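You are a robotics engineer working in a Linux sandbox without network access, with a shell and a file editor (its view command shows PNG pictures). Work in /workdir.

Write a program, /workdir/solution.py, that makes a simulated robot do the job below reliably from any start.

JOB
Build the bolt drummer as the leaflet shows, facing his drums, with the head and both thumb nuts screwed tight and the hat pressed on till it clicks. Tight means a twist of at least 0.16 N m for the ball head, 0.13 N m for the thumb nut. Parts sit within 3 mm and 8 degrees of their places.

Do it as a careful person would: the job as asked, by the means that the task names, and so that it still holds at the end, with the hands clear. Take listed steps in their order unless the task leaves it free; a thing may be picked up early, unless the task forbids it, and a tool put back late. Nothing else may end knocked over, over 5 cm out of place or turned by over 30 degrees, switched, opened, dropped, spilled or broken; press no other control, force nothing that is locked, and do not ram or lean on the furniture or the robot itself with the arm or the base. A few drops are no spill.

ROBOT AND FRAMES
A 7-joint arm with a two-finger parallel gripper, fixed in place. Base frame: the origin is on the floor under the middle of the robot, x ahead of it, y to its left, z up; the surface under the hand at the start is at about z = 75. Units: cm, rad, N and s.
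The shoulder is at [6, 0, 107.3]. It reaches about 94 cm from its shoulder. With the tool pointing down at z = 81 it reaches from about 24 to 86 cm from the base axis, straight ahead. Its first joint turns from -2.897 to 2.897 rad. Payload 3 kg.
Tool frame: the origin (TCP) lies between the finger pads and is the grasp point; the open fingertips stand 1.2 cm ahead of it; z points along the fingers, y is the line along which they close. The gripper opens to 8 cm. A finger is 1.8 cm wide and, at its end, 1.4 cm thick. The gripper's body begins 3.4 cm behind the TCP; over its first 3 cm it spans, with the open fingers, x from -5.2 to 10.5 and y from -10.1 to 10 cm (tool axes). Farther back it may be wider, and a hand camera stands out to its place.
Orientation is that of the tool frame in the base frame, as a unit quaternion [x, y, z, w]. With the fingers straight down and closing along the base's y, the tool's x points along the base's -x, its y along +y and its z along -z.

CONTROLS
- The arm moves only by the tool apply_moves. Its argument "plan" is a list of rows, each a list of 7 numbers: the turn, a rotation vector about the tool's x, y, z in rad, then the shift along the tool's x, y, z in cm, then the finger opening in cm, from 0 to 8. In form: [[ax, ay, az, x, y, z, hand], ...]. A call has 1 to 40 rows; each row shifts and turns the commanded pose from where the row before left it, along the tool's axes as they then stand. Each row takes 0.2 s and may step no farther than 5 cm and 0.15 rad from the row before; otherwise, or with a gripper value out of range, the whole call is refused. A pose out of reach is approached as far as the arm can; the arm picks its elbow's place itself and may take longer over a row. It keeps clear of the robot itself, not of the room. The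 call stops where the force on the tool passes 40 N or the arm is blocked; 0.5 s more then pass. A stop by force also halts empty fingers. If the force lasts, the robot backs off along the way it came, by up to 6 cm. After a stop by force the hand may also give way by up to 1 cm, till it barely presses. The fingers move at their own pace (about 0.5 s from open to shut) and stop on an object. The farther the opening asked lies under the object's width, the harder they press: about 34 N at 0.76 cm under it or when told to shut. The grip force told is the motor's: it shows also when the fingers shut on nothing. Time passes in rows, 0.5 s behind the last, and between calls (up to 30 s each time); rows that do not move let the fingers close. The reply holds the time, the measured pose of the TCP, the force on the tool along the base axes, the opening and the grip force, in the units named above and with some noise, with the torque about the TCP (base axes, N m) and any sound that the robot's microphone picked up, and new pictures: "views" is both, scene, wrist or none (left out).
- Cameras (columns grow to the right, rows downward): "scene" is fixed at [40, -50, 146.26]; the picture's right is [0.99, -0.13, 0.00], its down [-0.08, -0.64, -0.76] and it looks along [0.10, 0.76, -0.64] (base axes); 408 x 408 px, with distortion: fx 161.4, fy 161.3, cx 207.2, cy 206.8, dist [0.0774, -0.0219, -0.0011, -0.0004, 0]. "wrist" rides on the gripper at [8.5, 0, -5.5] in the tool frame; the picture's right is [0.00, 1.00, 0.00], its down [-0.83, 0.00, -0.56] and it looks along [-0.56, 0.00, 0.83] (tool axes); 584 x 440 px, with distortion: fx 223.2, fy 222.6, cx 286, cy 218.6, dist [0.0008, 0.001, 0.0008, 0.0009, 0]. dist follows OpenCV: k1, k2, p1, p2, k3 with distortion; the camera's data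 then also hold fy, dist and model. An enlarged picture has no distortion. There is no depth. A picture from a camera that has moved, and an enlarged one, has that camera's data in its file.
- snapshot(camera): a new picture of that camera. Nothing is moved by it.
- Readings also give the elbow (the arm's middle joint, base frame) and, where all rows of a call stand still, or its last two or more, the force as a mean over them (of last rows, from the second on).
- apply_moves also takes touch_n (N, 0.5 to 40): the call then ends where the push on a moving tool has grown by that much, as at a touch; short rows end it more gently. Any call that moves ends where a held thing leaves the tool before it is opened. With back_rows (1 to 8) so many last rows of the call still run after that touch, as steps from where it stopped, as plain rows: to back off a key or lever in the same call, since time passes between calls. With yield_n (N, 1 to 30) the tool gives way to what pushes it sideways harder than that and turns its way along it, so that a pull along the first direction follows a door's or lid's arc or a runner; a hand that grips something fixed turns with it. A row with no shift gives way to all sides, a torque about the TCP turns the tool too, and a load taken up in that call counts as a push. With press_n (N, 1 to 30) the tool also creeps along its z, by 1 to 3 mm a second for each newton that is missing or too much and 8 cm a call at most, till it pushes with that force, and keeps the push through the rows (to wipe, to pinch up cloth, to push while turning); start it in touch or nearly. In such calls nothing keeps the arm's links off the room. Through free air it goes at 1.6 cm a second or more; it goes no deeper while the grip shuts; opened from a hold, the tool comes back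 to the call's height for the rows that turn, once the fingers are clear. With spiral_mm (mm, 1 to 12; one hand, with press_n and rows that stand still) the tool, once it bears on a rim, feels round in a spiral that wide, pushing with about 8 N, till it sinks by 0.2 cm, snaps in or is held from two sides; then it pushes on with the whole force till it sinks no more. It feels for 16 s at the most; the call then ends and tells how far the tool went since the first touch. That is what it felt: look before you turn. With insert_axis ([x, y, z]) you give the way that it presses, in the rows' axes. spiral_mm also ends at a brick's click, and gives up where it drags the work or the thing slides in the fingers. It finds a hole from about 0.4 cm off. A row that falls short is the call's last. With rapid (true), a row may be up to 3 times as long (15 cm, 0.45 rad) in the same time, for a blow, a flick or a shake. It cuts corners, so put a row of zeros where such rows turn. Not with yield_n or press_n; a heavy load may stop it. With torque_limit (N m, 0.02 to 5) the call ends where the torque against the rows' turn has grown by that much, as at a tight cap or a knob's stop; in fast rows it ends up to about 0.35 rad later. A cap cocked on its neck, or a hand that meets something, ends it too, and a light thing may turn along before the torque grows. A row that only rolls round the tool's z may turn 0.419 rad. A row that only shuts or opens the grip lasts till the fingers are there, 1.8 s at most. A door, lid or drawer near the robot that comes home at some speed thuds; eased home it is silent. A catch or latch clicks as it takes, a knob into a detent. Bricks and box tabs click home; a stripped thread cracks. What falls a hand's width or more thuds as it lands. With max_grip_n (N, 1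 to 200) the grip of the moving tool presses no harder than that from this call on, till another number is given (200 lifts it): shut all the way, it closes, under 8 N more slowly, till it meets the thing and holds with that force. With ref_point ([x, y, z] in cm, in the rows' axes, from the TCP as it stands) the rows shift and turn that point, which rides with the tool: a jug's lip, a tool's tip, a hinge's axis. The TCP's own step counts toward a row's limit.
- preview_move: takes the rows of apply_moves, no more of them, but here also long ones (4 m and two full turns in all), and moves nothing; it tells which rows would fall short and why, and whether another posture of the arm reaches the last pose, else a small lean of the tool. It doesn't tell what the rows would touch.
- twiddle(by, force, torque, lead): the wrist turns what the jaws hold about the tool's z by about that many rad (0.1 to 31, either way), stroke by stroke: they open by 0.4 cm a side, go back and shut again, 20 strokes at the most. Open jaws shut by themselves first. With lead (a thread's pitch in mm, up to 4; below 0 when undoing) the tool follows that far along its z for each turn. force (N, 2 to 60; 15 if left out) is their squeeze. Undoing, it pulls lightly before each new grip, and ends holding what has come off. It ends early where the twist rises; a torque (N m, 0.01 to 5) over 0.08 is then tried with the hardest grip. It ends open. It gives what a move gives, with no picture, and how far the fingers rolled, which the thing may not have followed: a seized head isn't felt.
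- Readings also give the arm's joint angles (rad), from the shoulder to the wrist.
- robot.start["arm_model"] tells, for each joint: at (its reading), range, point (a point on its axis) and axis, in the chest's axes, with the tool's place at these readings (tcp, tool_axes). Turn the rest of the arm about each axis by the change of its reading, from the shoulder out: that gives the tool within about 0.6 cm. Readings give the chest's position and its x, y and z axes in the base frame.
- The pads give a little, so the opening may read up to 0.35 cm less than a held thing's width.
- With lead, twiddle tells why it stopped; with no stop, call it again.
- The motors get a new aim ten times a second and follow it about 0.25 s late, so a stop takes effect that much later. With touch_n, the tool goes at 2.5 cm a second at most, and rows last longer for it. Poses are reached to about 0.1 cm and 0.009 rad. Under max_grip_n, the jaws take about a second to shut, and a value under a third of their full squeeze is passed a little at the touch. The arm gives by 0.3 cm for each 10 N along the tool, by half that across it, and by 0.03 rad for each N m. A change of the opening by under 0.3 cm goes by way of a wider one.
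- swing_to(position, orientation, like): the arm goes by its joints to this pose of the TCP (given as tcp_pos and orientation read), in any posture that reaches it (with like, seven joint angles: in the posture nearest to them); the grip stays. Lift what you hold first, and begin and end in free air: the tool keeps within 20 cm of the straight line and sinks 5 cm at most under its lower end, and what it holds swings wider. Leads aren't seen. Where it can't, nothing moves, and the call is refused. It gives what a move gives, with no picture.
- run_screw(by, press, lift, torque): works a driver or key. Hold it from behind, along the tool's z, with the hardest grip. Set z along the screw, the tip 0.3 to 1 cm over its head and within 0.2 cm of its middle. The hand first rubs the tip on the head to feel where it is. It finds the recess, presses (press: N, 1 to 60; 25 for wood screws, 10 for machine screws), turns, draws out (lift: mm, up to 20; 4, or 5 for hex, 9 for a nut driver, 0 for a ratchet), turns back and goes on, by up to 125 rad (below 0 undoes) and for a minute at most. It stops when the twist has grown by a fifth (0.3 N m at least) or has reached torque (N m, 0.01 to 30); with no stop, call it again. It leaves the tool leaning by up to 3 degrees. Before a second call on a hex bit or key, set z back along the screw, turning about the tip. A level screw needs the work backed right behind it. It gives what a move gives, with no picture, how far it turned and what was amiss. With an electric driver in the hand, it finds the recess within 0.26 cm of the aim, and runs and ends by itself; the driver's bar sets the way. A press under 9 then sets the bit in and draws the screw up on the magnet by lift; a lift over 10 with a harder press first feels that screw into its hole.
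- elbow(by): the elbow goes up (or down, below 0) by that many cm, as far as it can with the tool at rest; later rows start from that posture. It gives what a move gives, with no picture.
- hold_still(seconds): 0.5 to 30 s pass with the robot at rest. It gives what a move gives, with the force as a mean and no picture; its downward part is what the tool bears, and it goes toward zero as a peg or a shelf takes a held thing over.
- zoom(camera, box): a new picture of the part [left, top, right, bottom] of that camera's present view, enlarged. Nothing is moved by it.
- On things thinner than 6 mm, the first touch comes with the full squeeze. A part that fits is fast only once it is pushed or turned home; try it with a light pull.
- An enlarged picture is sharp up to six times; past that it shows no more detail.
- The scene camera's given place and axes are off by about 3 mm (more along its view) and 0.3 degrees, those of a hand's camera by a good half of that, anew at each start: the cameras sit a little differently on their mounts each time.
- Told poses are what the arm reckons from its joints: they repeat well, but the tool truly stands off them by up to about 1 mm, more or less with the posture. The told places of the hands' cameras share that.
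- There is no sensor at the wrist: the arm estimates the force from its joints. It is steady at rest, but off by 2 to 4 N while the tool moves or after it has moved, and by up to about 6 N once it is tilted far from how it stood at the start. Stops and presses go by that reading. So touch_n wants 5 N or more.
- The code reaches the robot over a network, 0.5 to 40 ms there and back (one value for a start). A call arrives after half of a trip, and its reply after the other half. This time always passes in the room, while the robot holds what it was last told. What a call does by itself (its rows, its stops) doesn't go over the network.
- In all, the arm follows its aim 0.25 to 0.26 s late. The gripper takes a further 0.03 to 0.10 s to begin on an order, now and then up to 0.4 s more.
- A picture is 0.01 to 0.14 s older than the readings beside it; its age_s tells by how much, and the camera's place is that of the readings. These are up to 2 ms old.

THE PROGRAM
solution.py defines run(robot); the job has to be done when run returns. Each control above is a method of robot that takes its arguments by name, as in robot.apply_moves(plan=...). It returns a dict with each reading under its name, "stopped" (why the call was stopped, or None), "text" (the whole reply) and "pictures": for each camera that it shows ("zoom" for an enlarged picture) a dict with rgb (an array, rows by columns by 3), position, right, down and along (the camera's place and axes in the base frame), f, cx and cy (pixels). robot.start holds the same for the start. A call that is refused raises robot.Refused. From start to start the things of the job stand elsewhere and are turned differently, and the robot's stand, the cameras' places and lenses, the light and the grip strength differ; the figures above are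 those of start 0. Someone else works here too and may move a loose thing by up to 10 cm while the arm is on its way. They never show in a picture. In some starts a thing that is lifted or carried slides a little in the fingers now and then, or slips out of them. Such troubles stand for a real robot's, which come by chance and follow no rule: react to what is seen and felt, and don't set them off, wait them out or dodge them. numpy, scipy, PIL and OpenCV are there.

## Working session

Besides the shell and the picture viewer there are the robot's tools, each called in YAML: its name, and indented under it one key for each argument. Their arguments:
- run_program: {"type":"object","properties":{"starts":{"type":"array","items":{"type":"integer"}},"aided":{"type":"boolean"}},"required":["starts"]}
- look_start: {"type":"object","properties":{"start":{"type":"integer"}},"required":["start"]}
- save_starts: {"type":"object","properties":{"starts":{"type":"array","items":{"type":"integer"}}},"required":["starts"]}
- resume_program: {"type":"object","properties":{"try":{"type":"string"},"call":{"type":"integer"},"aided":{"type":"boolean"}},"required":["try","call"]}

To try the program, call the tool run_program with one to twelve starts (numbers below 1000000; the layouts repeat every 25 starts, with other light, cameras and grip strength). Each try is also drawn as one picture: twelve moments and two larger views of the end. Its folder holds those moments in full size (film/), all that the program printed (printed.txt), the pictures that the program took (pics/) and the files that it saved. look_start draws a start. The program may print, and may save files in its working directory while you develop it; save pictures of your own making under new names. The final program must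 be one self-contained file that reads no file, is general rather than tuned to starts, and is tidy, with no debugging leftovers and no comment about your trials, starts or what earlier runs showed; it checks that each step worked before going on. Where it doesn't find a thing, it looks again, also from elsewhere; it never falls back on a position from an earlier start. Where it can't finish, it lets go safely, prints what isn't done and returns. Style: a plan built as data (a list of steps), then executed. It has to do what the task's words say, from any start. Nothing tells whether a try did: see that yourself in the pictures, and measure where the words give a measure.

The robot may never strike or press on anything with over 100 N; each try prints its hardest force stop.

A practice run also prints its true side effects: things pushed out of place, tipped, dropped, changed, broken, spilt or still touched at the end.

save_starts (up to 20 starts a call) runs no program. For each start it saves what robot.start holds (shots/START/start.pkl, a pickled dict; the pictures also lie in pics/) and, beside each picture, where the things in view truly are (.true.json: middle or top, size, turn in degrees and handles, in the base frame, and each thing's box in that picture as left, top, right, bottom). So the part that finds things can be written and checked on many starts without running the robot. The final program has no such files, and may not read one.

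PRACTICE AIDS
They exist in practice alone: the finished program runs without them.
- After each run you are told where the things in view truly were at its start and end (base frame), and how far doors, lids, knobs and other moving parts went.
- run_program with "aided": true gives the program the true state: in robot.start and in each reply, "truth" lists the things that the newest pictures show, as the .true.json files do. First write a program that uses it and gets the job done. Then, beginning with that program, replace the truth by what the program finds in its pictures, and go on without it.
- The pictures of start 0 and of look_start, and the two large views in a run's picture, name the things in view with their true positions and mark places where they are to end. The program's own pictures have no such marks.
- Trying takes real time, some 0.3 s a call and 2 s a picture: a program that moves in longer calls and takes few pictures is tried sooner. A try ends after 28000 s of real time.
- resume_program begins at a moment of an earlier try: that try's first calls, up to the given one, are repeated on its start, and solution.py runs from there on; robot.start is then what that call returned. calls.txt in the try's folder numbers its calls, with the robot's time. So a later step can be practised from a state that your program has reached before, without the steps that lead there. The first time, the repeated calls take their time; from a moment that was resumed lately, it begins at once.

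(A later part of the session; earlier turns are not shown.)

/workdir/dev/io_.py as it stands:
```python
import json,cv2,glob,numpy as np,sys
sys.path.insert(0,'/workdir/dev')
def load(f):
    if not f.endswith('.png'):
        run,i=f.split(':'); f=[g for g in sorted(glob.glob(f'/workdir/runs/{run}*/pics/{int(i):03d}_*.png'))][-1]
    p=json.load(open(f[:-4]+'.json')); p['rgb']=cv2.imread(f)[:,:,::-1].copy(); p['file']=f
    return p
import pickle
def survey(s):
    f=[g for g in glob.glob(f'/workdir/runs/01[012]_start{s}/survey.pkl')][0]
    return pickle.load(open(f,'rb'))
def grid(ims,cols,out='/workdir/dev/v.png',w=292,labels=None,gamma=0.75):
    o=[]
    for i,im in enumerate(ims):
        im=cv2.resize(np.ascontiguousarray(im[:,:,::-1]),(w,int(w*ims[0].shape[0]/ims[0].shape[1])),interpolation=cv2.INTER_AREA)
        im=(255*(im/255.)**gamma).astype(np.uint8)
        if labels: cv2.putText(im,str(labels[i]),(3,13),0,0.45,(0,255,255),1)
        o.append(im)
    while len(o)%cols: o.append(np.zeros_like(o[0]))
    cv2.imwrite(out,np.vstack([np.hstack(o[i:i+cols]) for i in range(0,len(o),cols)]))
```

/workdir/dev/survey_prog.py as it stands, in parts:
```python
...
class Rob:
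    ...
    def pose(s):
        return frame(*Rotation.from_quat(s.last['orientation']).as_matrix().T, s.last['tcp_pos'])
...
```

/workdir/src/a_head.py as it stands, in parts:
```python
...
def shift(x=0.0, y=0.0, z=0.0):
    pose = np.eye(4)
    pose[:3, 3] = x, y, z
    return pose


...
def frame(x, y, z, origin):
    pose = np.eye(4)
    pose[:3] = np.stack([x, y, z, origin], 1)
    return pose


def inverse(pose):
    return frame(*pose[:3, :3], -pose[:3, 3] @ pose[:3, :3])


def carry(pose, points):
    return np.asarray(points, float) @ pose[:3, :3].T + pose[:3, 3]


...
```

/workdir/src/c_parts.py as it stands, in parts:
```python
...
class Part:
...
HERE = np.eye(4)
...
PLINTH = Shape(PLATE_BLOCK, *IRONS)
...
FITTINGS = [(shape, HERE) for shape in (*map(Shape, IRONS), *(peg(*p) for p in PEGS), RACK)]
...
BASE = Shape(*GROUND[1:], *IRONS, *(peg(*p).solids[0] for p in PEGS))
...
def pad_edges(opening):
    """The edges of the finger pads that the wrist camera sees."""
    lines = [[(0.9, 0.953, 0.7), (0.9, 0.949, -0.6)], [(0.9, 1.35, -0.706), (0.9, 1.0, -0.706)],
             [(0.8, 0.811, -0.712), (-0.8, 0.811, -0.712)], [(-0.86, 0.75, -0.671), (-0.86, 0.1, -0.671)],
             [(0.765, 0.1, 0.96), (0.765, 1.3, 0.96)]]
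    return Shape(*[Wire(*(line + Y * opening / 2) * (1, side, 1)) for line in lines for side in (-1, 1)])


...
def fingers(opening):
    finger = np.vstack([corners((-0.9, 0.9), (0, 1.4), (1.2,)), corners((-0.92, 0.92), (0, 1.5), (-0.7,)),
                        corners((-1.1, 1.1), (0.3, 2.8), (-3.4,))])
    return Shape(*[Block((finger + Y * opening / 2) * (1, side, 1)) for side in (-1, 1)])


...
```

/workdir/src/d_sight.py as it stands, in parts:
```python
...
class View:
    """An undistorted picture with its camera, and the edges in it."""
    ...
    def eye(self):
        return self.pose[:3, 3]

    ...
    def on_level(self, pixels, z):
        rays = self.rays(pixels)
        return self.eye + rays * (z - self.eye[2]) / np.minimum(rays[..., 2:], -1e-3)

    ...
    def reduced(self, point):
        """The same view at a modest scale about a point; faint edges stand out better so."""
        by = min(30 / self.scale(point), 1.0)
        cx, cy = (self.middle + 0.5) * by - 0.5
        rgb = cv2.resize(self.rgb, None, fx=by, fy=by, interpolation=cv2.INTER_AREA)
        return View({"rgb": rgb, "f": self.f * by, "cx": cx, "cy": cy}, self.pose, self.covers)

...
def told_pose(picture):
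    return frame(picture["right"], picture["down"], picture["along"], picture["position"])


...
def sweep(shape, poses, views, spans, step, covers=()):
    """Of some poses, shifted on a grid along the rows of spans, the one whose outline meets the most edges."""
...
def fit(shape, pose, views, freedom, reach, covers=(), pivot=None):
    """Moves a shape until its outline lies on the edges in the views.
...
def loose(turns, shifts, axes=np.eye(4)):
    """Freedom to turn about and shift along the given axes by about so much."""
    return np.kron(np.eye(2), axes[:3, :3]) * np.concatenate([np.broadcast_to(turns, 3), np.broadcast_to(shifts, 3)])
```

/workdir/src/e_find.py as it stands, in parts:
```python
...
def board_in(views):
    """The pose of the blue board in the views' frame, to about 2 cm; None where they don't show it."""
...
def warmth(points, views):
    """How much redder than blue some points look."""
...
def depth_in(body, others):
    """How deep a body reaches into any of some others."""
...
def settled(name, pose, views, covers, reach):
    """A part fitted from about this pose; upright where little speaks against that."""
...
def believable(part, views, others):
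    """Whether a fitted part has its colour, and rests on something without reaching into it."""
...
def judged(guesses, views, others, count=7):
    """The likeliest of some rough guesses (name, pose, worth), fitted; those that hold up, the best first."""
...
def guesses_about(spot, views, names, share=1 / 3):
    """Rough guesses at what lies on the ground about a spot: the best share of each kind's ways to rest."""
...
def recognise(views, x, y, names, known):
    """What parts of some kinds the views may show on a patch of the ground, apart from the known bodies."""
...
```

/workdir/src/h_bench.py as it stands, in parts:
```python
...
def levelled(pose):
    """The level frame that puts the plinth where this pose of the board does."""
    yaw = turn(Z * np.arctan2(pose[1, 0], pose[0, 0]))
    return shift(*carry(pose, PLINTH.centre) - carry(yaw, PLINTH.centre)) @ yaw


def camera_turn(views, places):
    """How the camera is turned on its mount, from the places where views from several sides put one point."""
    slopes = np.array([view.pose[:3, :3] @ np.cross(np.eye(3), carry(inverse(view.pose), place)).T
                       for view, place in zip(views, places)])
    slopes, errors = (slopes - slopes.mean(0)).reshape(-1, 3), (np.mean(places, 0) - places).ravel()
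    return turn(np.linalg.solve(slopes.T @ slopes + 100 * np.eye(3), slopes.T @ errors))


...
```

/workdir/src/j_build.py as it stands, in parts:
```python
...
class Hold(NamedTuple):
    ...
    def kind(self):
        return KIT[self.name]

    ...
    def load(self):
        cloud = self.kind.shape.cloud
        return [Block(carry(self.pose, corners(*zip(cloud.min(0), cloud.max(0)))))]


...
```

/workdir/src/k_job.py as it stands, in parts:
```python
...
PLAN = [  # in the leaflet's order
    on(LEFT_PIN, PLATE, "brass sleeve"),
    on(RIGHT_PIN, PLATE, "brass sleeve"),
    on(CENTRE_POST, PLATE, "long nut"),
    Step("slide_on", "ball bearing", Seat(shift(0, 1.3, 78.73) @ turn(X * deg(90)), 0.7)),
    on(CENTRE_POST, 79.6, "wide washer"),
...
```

View /workdir/dev/v.png

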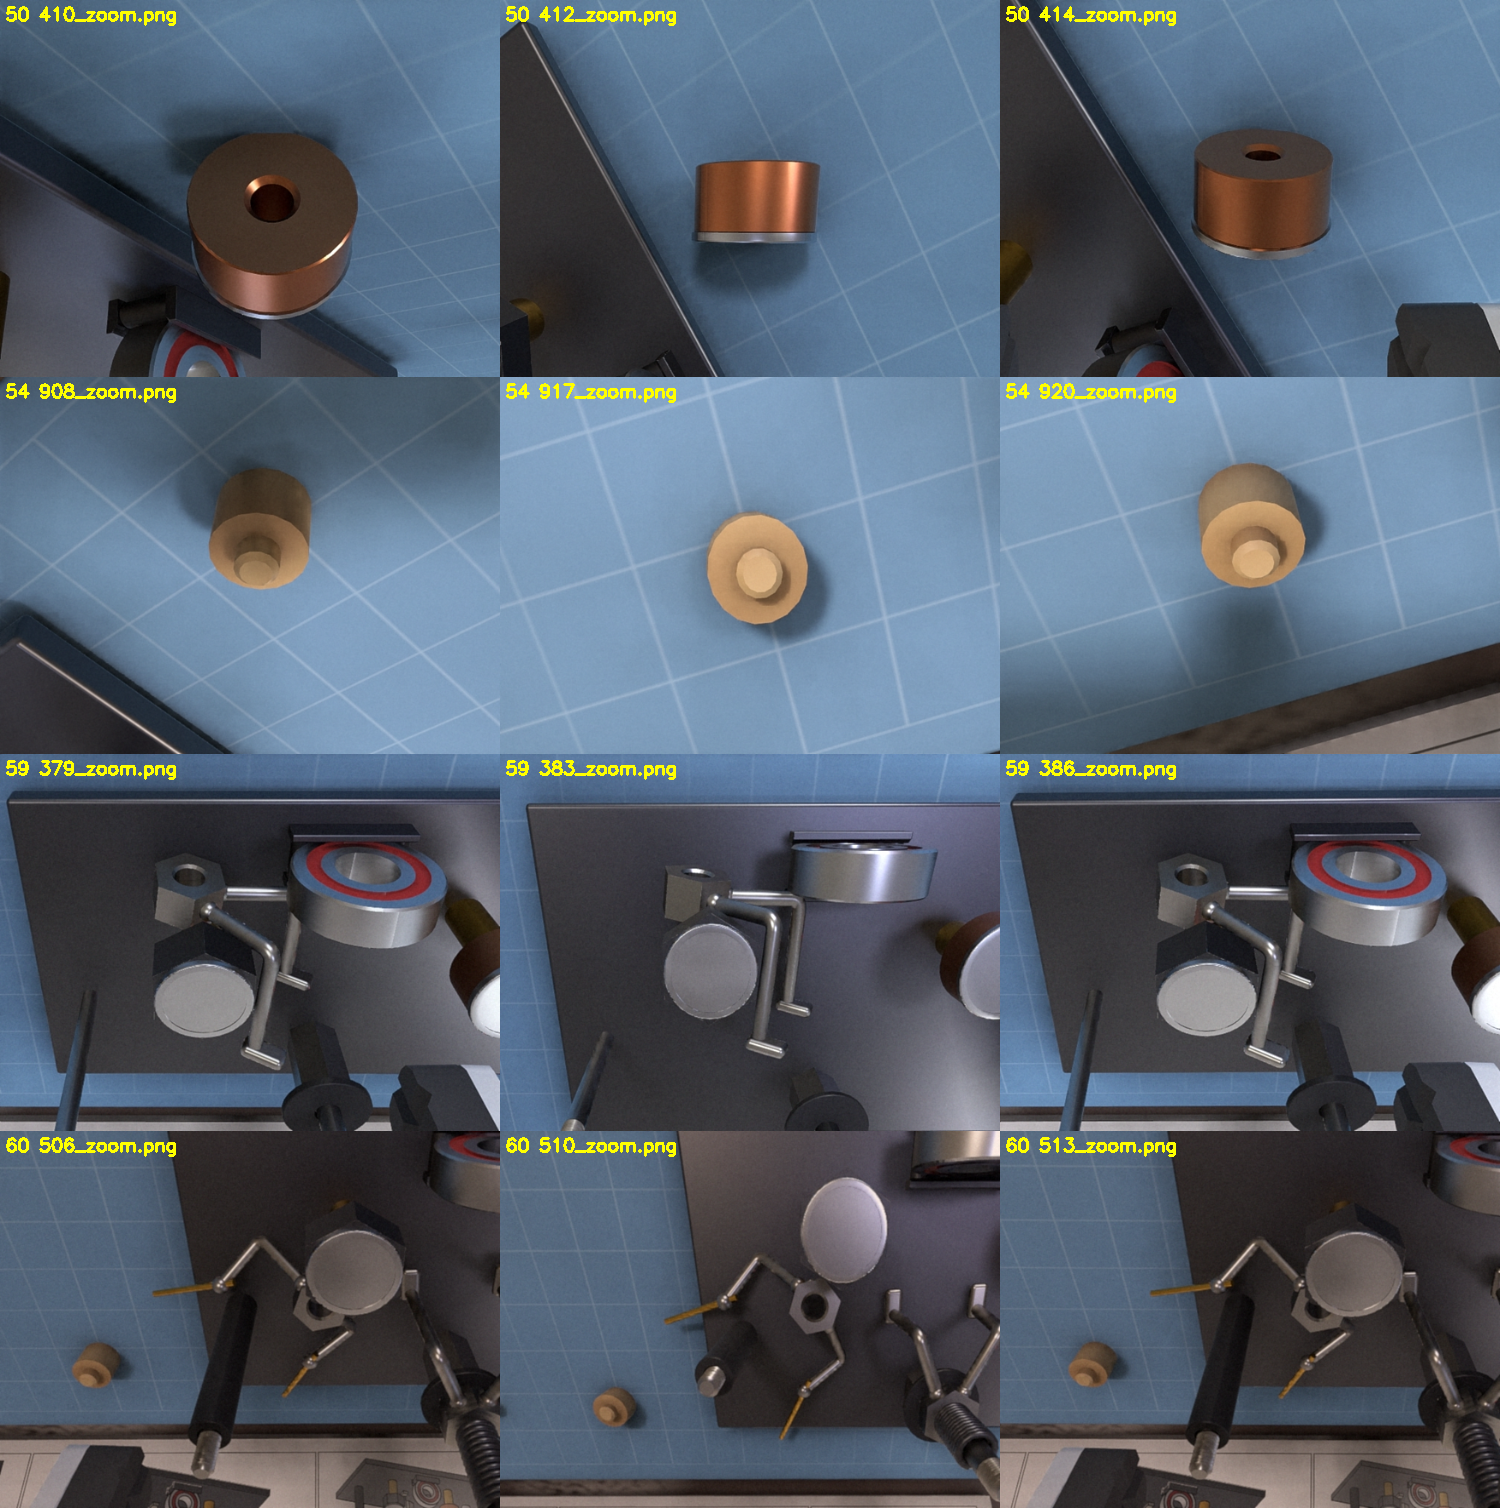

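```bash
cd /workdir && export OMP_NUM_THREADS=1 OPENBLAS_NUM_THREADS=1 && cat > dev/rep.py <<'E'
"""offline replay of a run's pictures: R=Rep('035',54); R.view(idx)"""
from lib import *
import os
class Rep:
    def __init__(s,run,start):
        s.d=f'/workdir/runs/{run}_start{start}/pics'; s.ids=[int(os.path.basename(f)[:3]) if os.path.basename(f)[3]=='_' else int(os.path.basename(f)[:4]) for f in glob.glob(s.d+'/*_zoom.png')]; s.ids.sort()
        c=f'/workdir/dev/rep_{run}_{start}.pkl'
        if os.path.exists(c): s.origin,s.corr,s.mount=pickle.load(open(c,'rb')); return
        lens=load(s.d+'/000_wrist.png'); t=told_pose(lens)
        R=np.diag([-1.,1,-1]); s.mount=frame(*(R.T@t[:3,:3]).T,np.array([8.5,0,-5.5]))
        P=[s.pic(i) for i in s.ids[:8]]; s.origin=np.eye(4); s.corr=np.eye(4)
        s.origin=board_in([s.v(P[0]),s.v(P[2])])
        whole=[s.v(P[0]),s.v(P[2])]; close=[s.v(P[i]) for i in (1,3,4,5)]
        board=fit(BASE,HERE,whole,loose((0.002,0.002,0.03),(0.6,0.6,0.2)),1.2).pose
        places=[carry(fit(PLINTH,board,[v],loose(0.004,0.3),0.5).pose,PLINTH.centre) for v in close]
        s.corr=s.corr@camera_turn(close,places)
        views=[s.v(P[6]),s.v(P[7])]; cam=views[0].pose; tool=s.tool(P[6]); pads=pad_edges(7.99)
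        seen=sweep(pads,[tool],views,cam[:3,:3].T*[[.6],[.6],[.9]],.08); m=fit(pads,seen,views,loose(.001,.25,cam),.1,pivot=cam[:3,3])
        s.corr=s.corr@inverse(cam)@tool@inverse(m.pose)@cam
        m2=fit(BASE,board,[s.v(p) for p in P[:6]],loose((.002,.002,.02),.4),.8); s.origin=s.origin@levelled(m2.pose)
        print('calib',m.support,m2.support); pickle.dump((s.origin,s.corr,s.mount),open(c,'wb'))
    def pic(s,i): return load(f'{s.d}/{i:03d}_zoom.png')
    def tool(s,p): return inverse(s.origin)@told_pose(p)@inverse(s.mount)
    def v(s,p,covers=()): return View(p,inverse(s.origin)@told_pose(p)@s.corr,covers)
    def view(s,i,opening=8.0):
        p=s.pic(i); return s.v(p,[(fingers(opening),s.tool(p))])
    def board(s,p): return carry(inverse(s.origin),p)
    @property
    def shoulder(s): return s.board([6,0,107.3])
def built(n):
    out=[]
    for st in PLAN[:n]: out.append(Part(st.name,st.seat.pose,1,20))
    return out
E
cd dev && python3 - <<'E'
from rep import *
for s in (50,59,60,54):
    R=Rep('035',s); print(s,R.origin[:3,3],np.degrees(np.arctan2(R.origin[1,0],R.origin[0,0])),R.shoulder)
ids=[i for i in R.ids if i>690]
print(ids)
ims=[];lab=[]
for i in ids:
    v=R.view(i); c=v.on_level(v.size/2,76); ims.append(v.rgb); lab.append(f'{i} {c[0]:.0f},{c[1]:.0f}')
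grid(ims[-42:],7,w=220,labels=lab[-42:])
E
```

```text
calib 0.7088458757907037 0.5539785111695927
50 [35.    39.189  0.152] -45.127078622498814 [  7.312 -48.201 107.148]
calib 0.7130560795071823 0.5505624944535026
59 [67.47   7.935  0.199] -90.11349417538672 [  8.057 -61.454 107.101]
calib 0.6993510572933117 0.5142245676240118
60 [42.047 32.053  0.152] -45.140301622361285 [ -2.706 -48.161 107.148]
calib 0.7079658037084812 0.5739696912000419
54 [42.171 39.177  0.143] -45.13470700506291 [  2.251 -53.274 107.157]
[694, 697, 708, 711, 714, 724, 727, 736, 795, 797, 800, 817, 819, 821, 823, 825, 827, 829, 831, 833, 836, 839, 841, 843, 845, 847, 849, 851, 853, 856, 859, 872, 875, 878, 881, 892, 895, 905, 908, 917, 920]
```

View /workdir/dev/v.png

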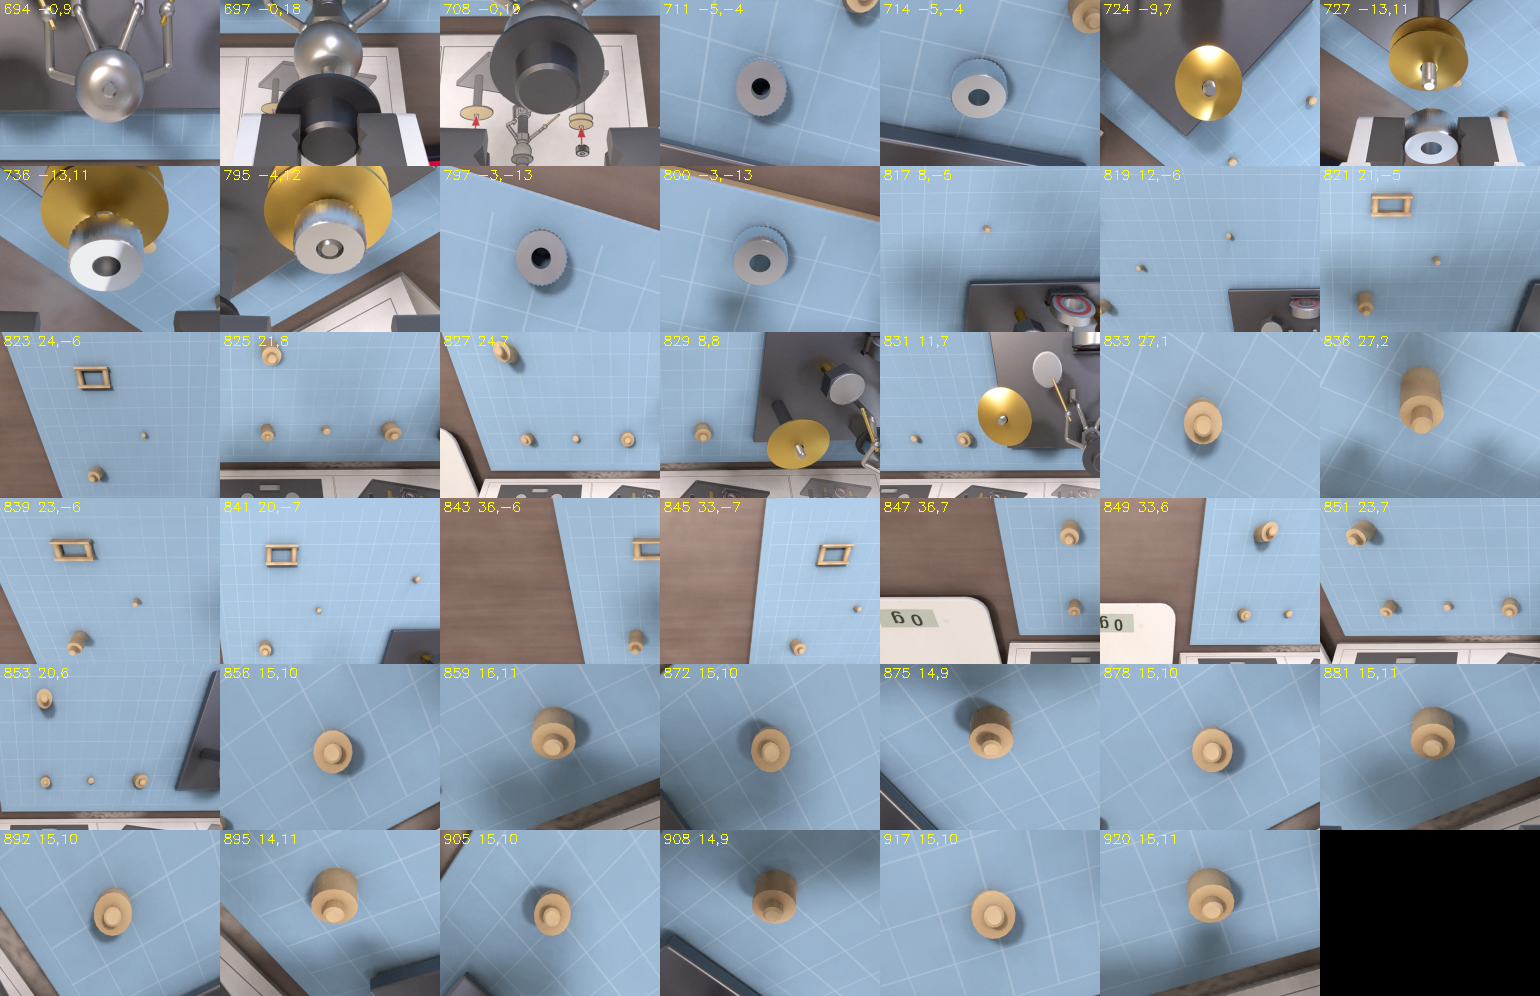

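```bash
cd /workdir/dev && export OMP_NUM_THREADS=1 OPENBLAS_NUM_THREADS=1 && ls ../runs/035_start54/film && python3 - <<'E'
from rep import *
R=Rep('035',54)
known=[p.body for p in built(19)]
for ids,x,y in (((825,827),(15,28),(0,13)),((829,831),(2,15),(0,13)),((851,853),(14,27),(1,14))):
    vs=[R.view(i) for i in ids]
    for p in recognise(vs,x,y,['thumb nut'],known): print(ids,p.name,p.pose[:3,3],p.pose[2,2],round(p.support,2),round(p.proof,1),warmth(carry(p.pose,0.8*p.kind.shape.cloud+0.1*1.1*Z),vs))
for ids in ((856,859),(872,875),(905,908)):
    vs=[R.view(i) for i in ids]; vs=[v.reduced(np.array([15,10,77.])) for v in vs]
    for p in judged(guesses_about(np.array([15,10,77.]),vs,['thumb nut'],1),vs,FITTINGS,3)+[settled('thumb nut',shift(15,10,76.8),vs,FITTINGS,.25)]:
        print(ids,p.pose[:3,3],p.pose[2,2],round(p.support,2),round(p.proof,1),warmth(carry(p.pose,0.8*p.kind.shape.cloud+0.1*1.1*Z),vs),depth_in(p.body,FITTINGS),believable(p,vs,FITTINGS))
E
cd .. && python3 -c "
import cv2,glob
f=sorted(glob.glob('runs/035_start54/film.png'))[0]; im=cv2.imread(f); cv2.imwrite('dev/v.png',cv2.resize(im[600:],None,fx=1.3,fy=1.3))"
```

```text
00_0s.png
01_40s.png
02_115s.png
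03_172s.png
04_242s.png
05_379s.png
06_520s.png
07_794s.png
08_930s.png
09_1088s.png
10_1341s.png
11_1525s.png
(825, 827) thumb nut [14.94   9.99  76.643] 0.9999998954555485 0.27 2.9 0.2571296898720451
(829, 831) thumb nut [15.068 10.    76.871] 0.9909354840040523 0.27 1.2 0.24979023024033337
(851, 853) thumb nut [15.069  9.972 76.875] 0.9969222623335594 0.26 0.2 0.24303141430665612
(856, 859) [14.993  9.995 76.827] 0.9999998630448877 0.25 1.4 0.26350861238596623 0.0437660192819071 True
(872, 875) [14.866 10.032 76.834] 0.9986139612209208 0.26 1.3 0.26412518530320367 0.16633905751953712 True
(905, 908) [14.929  9.975 76.902] 0.9927489141594992 0.24 1.3 0.2595424154216893 0.10628071919552684 True
```

View /workdir/dev/v.png

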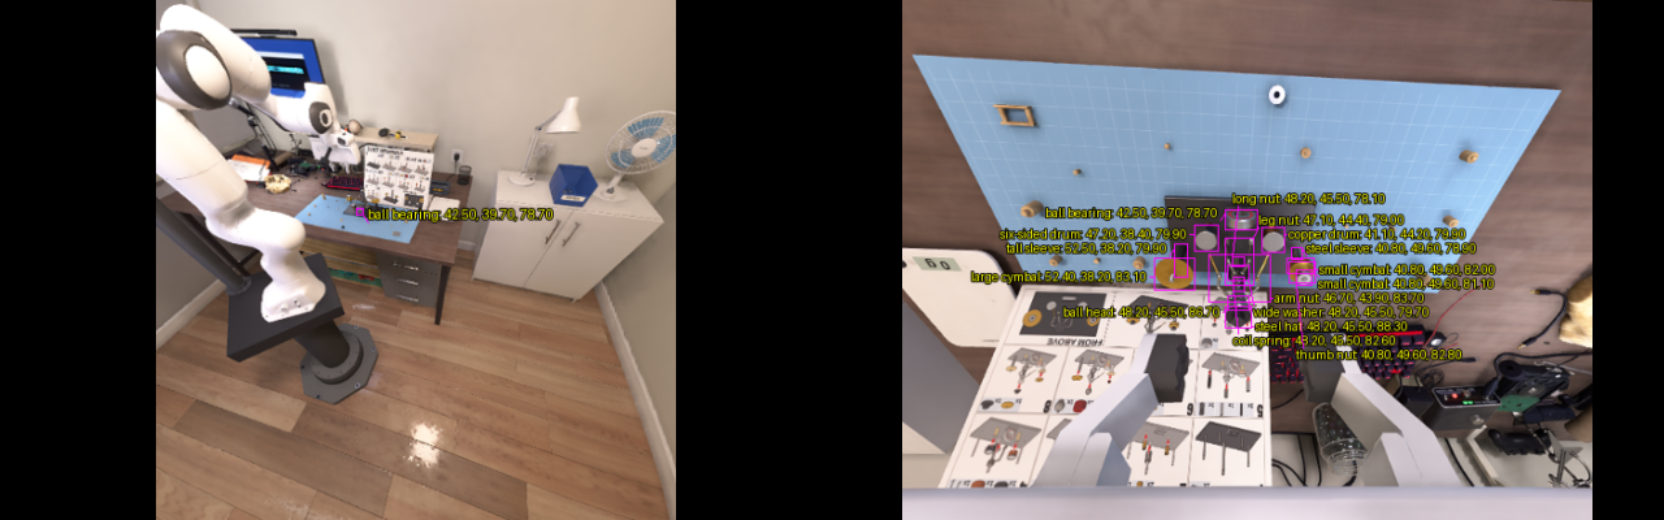

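```bash
cd /workdir && awk '$1>=742 && $1<=770' runs/035_start54/calls.txt; grep -h -A3 "left the tool" runs/03[124]_start*/log.txt | cut -c1-250 | head -40; cat dev/x_log.py dev/x_trace.py
```

```text
742 1322.7 s apply_moves
743 1322.7 s zoom
744 1324.4 s apply_moves
745 1325.3 s apply_moves
746 1326.3 s apply_moves
747 1327.2 s apply_moves
748 1328.1 s apply_moves
749 1330.4 s apply_moves
750 1332.2 s apply_moves
751 1334.1 s apply_moves
752 1337.8 s apply_moves
753 1338.8 s apply_moves
754 1341.3 s apply_moves
755 1342.2 s apply_moves
756 1343.5 s apply_moves
757 1344.7 s apply_moves
758 1347.2 s apply_moves
759 1347.2 s zoom
760 1349.3 s apply_moves
761 1349.3 s zoom
762 1352.2 s apply_moves
763 1352.2 s zoom
764 1354.9 s apply_moves
765 1354.9 s zoom
766 1357.9 s apply_moves
767 1357.9 s zoom
768 1360.6 s apply_moves
769 1360.6 s zoom
770 1362.9 s apply_moves
320 apply 16 t 530.1 [17.48  6.81 89.1 ] w 0.0 q [ 0.9  0.7 -0.5  1.7  0.4  0.9  0.7] f [-0.  0.  2.] tz -0.27 stopped in row 8: the held thing left the tool; the commanded pose is now the measured one
   # RECOVER Setback('stopped in row 8: the held thing left the tool; the commanded pose is now the measured one')
321 apply 5 t 531.6 [ 17.56   6.74 103.05] w 0.0 q [ 0.9  0.5 -0.5  1.6  0.3  1.2  0.8] f [-1. -0.  1.] tz -0.11 
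322 apply 18 t 535.8 [ -0.44 -10.23 103.89] w 0.0 q [ 1.1 -0.2 -0.4  2.3 -0.1  1.   0.1] f [-0. -1.  1.] tz -0.19 
323 swing 0 t 537.2 [ -0.51 -10.24 104.01] w 0.0 q [ 0.7 -0.2  0.   2.3  0.   1.   0. ] f [-1. -0. -1.] tz -0.32 
--
224 apply 20 t 394.6 [  4.65 -10.14  79.84] w 0.0 q [ 0.1  0.3 -0.1  2.5 -0.1  0.6 -0.4] f [-0.  2. -2.] tz 0.26 stopped in row 10: the held thing left the tool; the commanded pose is now the measured on
   # RECOVER Setback('stopped in row 10: the held thing left the tool; the commanded pose is now the measured one')
225 apply 7 t 396.5 [  4.77 -10.19 103.11] w 0.0 q [ 0.1 -0.2 -0.1  2.4 -0.1  1.2 -0.5] f [ 1. -0.  0.] tz 0.13 
226 apply 9 t 398.8 [  0.32  -3.53 104.03] w 0.0 q [ 0.1 -0.2 -0.1  2.3 -0.   1.   0. ] f [ 0.  0. -1.] tz 0.05 
227 swing 0 t 399.6 [  0.21  -3.62 104.  ] w 0.0 q [ 0.1 -0.2 -0.1  2.3 -0.   1.   0. ] f [-0.  0.  0.] tz 0.04 
--
680 apply 32 t 1219.5 [-22.85   0.24  79.56] w 0.0 q [ 0.3  0.6  0.2  2.1 -0.2  0.5 -1.9] f [ 2.  0. -0.] tz 0.15 stopped in row 11: the held thing left the tool; the commanded pose is now the measured on
   # RECOVER Setback('stopped in row 11: the held thing left the tool; the commanded pose is now the measured one')
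681 apply 7 t 1221.4 [-22.89   0.12 102.99] w 0.0 q [ 0.2  0.1  0.3  2.  -0.   1.  -2. ] f [ 1.  1. -1.] tz 0.24 
682 apply 34 t 1228.7 [  0.2   -3.47 104.05] w 0.0 q [-0.1 -0.2  0.1  2.3  0.   1.  -0. ] f [ 1.  0. -1.] tz -0.03 
683 swing 0 t 1229.6 [  0.21  -3.54 104.01] w 0.0 q [ 0.  -0.2  0.   2.3  0.   1.  -0. ] f [ 2.  0. -0.] tz 0.06 
--
398 apply 4 t 644.5 [27.47 -1.77 78.27] w 2.76 q [ 0.8  0.7 -0.4  1.8  0.3  0.9 -0.2] f [ 2.  1. -0.] tz -0.12 stopped in row 4: the held thing left the tool; the commanded pose is now the measured one
   # RECOVER Setback('stopped in row 4: the held thing left the tool; the commanded pose is now the measured one')
399 apply 34 t 652.0 [-17.96  -5.08  80.56] w 0.0 q [ 1.4  0.6 -0.2  1.9  0.5  0.8  0.8] f [-1.  0.  2.] tz -0.16 
400 apply 2 t 652.9 [-18.04  -4.91  79.24] w 0.0 q [ 1.4  0.6 -0.2  1.9  0.5  0.8  0.8] f [-0. -1.  1.] tz 0.0 
401 apply 11 touch_n=7 t 655.6 [-18.08  -5.01  77.25] w 0.0 q [ 1.4  0.7 -0.2  1.9  0.5  0.7  0.8] f [-1.  1.  1.] tz -0.03 
--
211 apply 17 t 371.3 [-12.35  -6.11  81.91] w 0.0 q [ 1.1  0.3 -0.   2.5 -0.2  0.7 -0.3] f [-3.  1. -0.] tz 0.1 stopped in row 10: the held thing left the tool; the commanded pose is now the measured on
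   # RECOVER Setback('stopped in row 10: the held thing left the tool; the commanded pose is now the measured one')
212 apply 7 t 373.2 [-12.31  -6.27 102.87] w 0.0 q [ 1.  -0.2  0.   2.3 -0.1  1.2 -0.4] f [-0.  0. -0.] tz 0.04 
213 apply 9 t 375.5 [  0.03  -0.32 103.96] w 0.0 q [ 0.8 -0.2 -0.1  2.3 -0.   1.   0. ] f [-1.  2. -0.] tz 0.1 
214 swing 0 t 376.5 [  0.    -0.34 103.96] w 0.0 q [ 0.7 -0.2  0.   2.3  0.   1.  -0. ] f [-2.  2. -1.] tz 0.16 
--
234 apply 20 t 405.2 [-11.86  -6.66  80.94] w 0.0 q [ 0.8  0.3  0.2  2.5 -0.2  0.7  0. ] f [ 0.  0. -1.] tz -0.01 stopped in row 8: the held thing left the tool; the commanded pose is now the measured one
   # RECOVER Setback('stopped in row 8: the held thing left the tool; the commanded pose is now the measured one')
235 apply 7 t 407.1 [-12.12  -6.8  103.01] w 0.0 q [ 0.7 -0.2  0.3  2.3  0.   1.2 -0.1] f [-1.  0. -1.] tz 0.1 
236 apply 6 t 408.8 [  0.06  -0.28 104.06] w 0.0 q [ 0.6 -0.2  0.1  2.3  0.   1.  -0. ] f [-1.  1.  0.] tz 0.01 
237 swing 0 t 409.7 [ -0.03  -0.3  103.99] w 0.0 q [ 0.7 -0.2  0.1  2.3  0.   1.  -0. ] f [-1. -0.  1.] tz 0.13 
--
279 apply 21 t 455.2 [-9.12  1.22 88.85] w 0.0 q [ 0.4  0.6 -0.1  1.7 -0.1  1.   0.1] f [ 2. -0. -1.] tz -0.08 stopped in row 13: the held thing left the tool; the commanded pose is now the measured on
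   # RECOVER Setback('stopped in row 13: the held thing left the tool; the commanded pose is now the measured one')
280 apply 5 t 456.8 [ -9.25   1.1  102.95] w 0.0 q [ 0.4  0.4 -0.1  1.6 -0.1  1.3  0.1] f [-0. -1. -3.] tz -0.18 
281 apply 7 t 458.7 [  1.83 -13.85 103.91] w 0.0 q [ 0.3 -0.2 -0.2  2.3 -0.   1.   0. ] f [-1. -0. -1.] tz -0.02 
import pickle,time
np.set_printoptions(precision=2,suppress=True,linewidth=170,legacy='1.25')
_LOG=open('log.txt','w',buffering=1); _N=[0]
def note(*a): print('   #',*a,file=_LOG)
class Logged:
    def __init__(s,robot): s.r=robot; s.things=[]
    def __getattr__(s,k):
        f=getattr(s.r,k)
        if k in('start','Refused'): return f
        def g(**a):
            r=f(**a); _N[0]+=1
            for t in r.get('truth') or []:
                if not any(t['name']==o['name'] and length(np.subtract(t['centre'],o['centre']))<.3 for o in s.things): s.things.append(t)
            if 'tcp_pos' in r and k not in('zoom','snapshot'):
                o=_ARM[0].origin if _ARM else np.eye(4)
                print(_N[0],k[:5],len(a.get('plan',[])),*[f'{x}={y}' for x,y in a.items() if x not in('plan','like','position','orientation')],'t',r['clock'],carry(inverse(o),r['tcp_pos']),'w',r['grip_width'],'q',np.round(r['joint angles'],1),'f',np.round(r['ft_force']),'tz',r['ft_torque'][2],(r['stopped'] or '')[:90],*[l for l in r['text'].split('\n') if 'heard' in l],file=_LOG)
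            else:
                o=_ARM[0].origin if _ARM else np.eye(4); yaw=np.degrees(np.arctan2(o[1,0],o[0,0]))
                print(_N[0],k,*[f"[{t['name']} {carry(inverse(o),t['centre']).round(2)} tilt {t.get('tilt')} turn {(t.get('yaw',0)-yaw+180)%360-180:.0f}]" for t in r.get('truth') or [] if _CUR[0] is None or t['name'].endswith(_CUR[0])],file=_LOG)
            return r
        return g
_CUR=['?']; _ARM=[]; _init=Arm.__init__
def _new(self,robot): _init(self,robot); _ARM[:]=[self]
Arm.__init__=_new
import sys
def _fmt(p): return f'{p[:3,3].round(2)} z{p[:3,2].round(2)} yaw {np.degrees(np.arctan2(p[1,0],p[0,0])):.1f}'
_fit=fit; _SAVE=[]
def fit(shape,pose,views,*a,**k):
    m=_fit(shape,pose,views,*a,**k); f=sys._getframe(1)
    while f.f_code.co_name.startswith('<'): f=f.f_back
    n=f.f_code.co_name
    if n in('measure_hold','measure_post','gauge','inspect'):
        piv=f.f_locals.get('tip',carry(pose,shape.centre))
        note(n,f'sup {m.support:.2f} proof {m.proof:.1f} d',(carry(m.pose@inverse(pose),piv)-piv).round(2),'rot',np.degrees(turn_between(pose,m.pose)).round(1),'at',_fmt(m.pose))
    return m
def _wrap(cls,name,before=None,after=None):
    g=getattr(cls,name)
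    def h(self,*a,**k):
        if before: before(self,*a,**k)
        t=time.time(); r=g(self,*a,**k)
        if after: after(self,r,time.time()-t,*a,**k)
        return r
    setattr(cls,name,h)
_T0=time.time()
def _state(self,step):
    note('=====',step.name,'call',_N[0],'real',round(time.time()-_T0),'clock',self.arm.reading['clock'])
    b=self.bench; a=self.arm; _CUR[0]=step.name
    pickle.dump(dict(call=_N[0],step=[s is step for s in PLAN].index(True),origin=a.origin,corr=a.correction,opening=a.opening,shoulder=a.shoulder,loose=[(p.name,p.pose,p.support,p.proof) for p in b.loose],built=[(p.name,p.pose) for p in b.built]),open(f'state{[s is step for s in PLAN].index(True):02d}.pkl','wb'))
_wrap(Builder,'do',before=_state)
_wrap(Bench,'survey',before=lambda s,x,y:note('survey',x,y,s.missing),after=lambda s,r,t,x,y:[note('  ',p.name,_fmt(p.pose),f'{p.support:.2f} {p.proof:.1f}') for p in s.loose]+[note('missing',s.missing,round(t))])
def _lean(T): return round(np.degrees(angle(T[:3,2],-Z)))
_wrap(Handler,'plan',after=lambda s,m,t,part,seat:note('plan',part.name,m and f'cost {m.cost:.1f} w {m.grasp.width} lean {_lean(part.pose@m.grasp.pose)} {"direct" if m.seat is seat else "DETOUR "+_fmt(m.seat.pose)}',f't {t:.1f}'))
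_wrap(Handler,'inspect',before=lambda s,p,near:note('inspect',p.name,_fmt(p.pose)),after=lambda s,r,t,p,near:note('seen',_fmt(p.pose),f'sup {p.support:.2f} proof {p.proof:.1f}'))
_wrap(Handler,'seating',after=lambda s,r,t,*a:note('seating lean',_lean(r[0]),'h',round(r[1],2),r[0][:3,3].round(2)))
_wrap(Handler,'recover',before=lambda s:note('RECOVER',repr(sys.exc_info()[1])))
_wrap(Builder,'gauge',after=lambda s,r,t,seat,*a:note('GAUGE',s.part.name,r and round(r,2),np.degrees(turn_between(seat.pose,s.part.pose)).round(1)))
_wrap(Wrench,'take_up',before=lambda s,room:note('sector',round(s.angle,2)))
def _look(s,v,t,near,points):
    pickle.dump(dict(views=[(x.picture,x.pose,x.covers[0][1]) for x in v],tool=s.arm.tool,width=s.arm.width,hold=s.hold and tuple(s.hold),built=[(p.name,p.pose) for p in s.bench.built],loose=[(p.name,p.pose) for p in s.bench.loose]),open(f'look{_N[0]:04d}.pkl','wb'))
_wrap(Handler,'look_twice',after=_look)
_call=Arm.call
def _yaws(arm):
    if 'truth' not in arm.robot.start: return ''
    P=arm.tool[:3,3]; c=arm.camera(arm.tool).project(P-Z*.6); r=arm.robot.zoom(camera='wrist',box=[float(c[0]-50),float(c[1]-45),float(c[0]+50),float(c[1]+30)])
    return [(t['name'],t.get('yaw')) for t in r['truth'] if length((carry(inverse(arm.origin),t['centre'])-P)[:2])<2.6 and t['name'] in('thumb nut','ball head','arm nut','leg nut')]
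def _tcall(self,control,**a):
    if control!='twiddle': return _call(self,control,**a)
    y=_yaws(self); r=_call(self,control,**a); note('TWIDDLE',round(a['torque'],3),'STOP' if 'rose to' in r['text'] else 'no',y,'->',_yaws(self),'q3',round(r['joint angles'][2],2)); return r
Arm.call=_tcall
_wrap(Wrench,'run_down',after=lambda s,r,t,a:note('RUNDOWN q3',round(s.arm.reading['joint angles'][2],2),'off',(s.arm.tool-s.start)[:3,3].round(2)))
_wrap(Handler,'pick',after=lambda s,r,t,*a:note('picked w',s.arm.width,'force',s.arm.reading['gripper_force']))
_run=run
def run(robot):
    L=Logged(robot); _run(L)
    if 'truth' in robot.start:
        a=_ARM[0]; a.move(downward(AHEAD,(0,-3,101)))
        for x in (-8.2,0,8.2): _CUR[0]=None; a.look(about(np.array([x,7,83.]),3))
    print('real',round(time.time()-_T0),'calls',_N[0],'clock',_ARM[0].reading['clock'])
```

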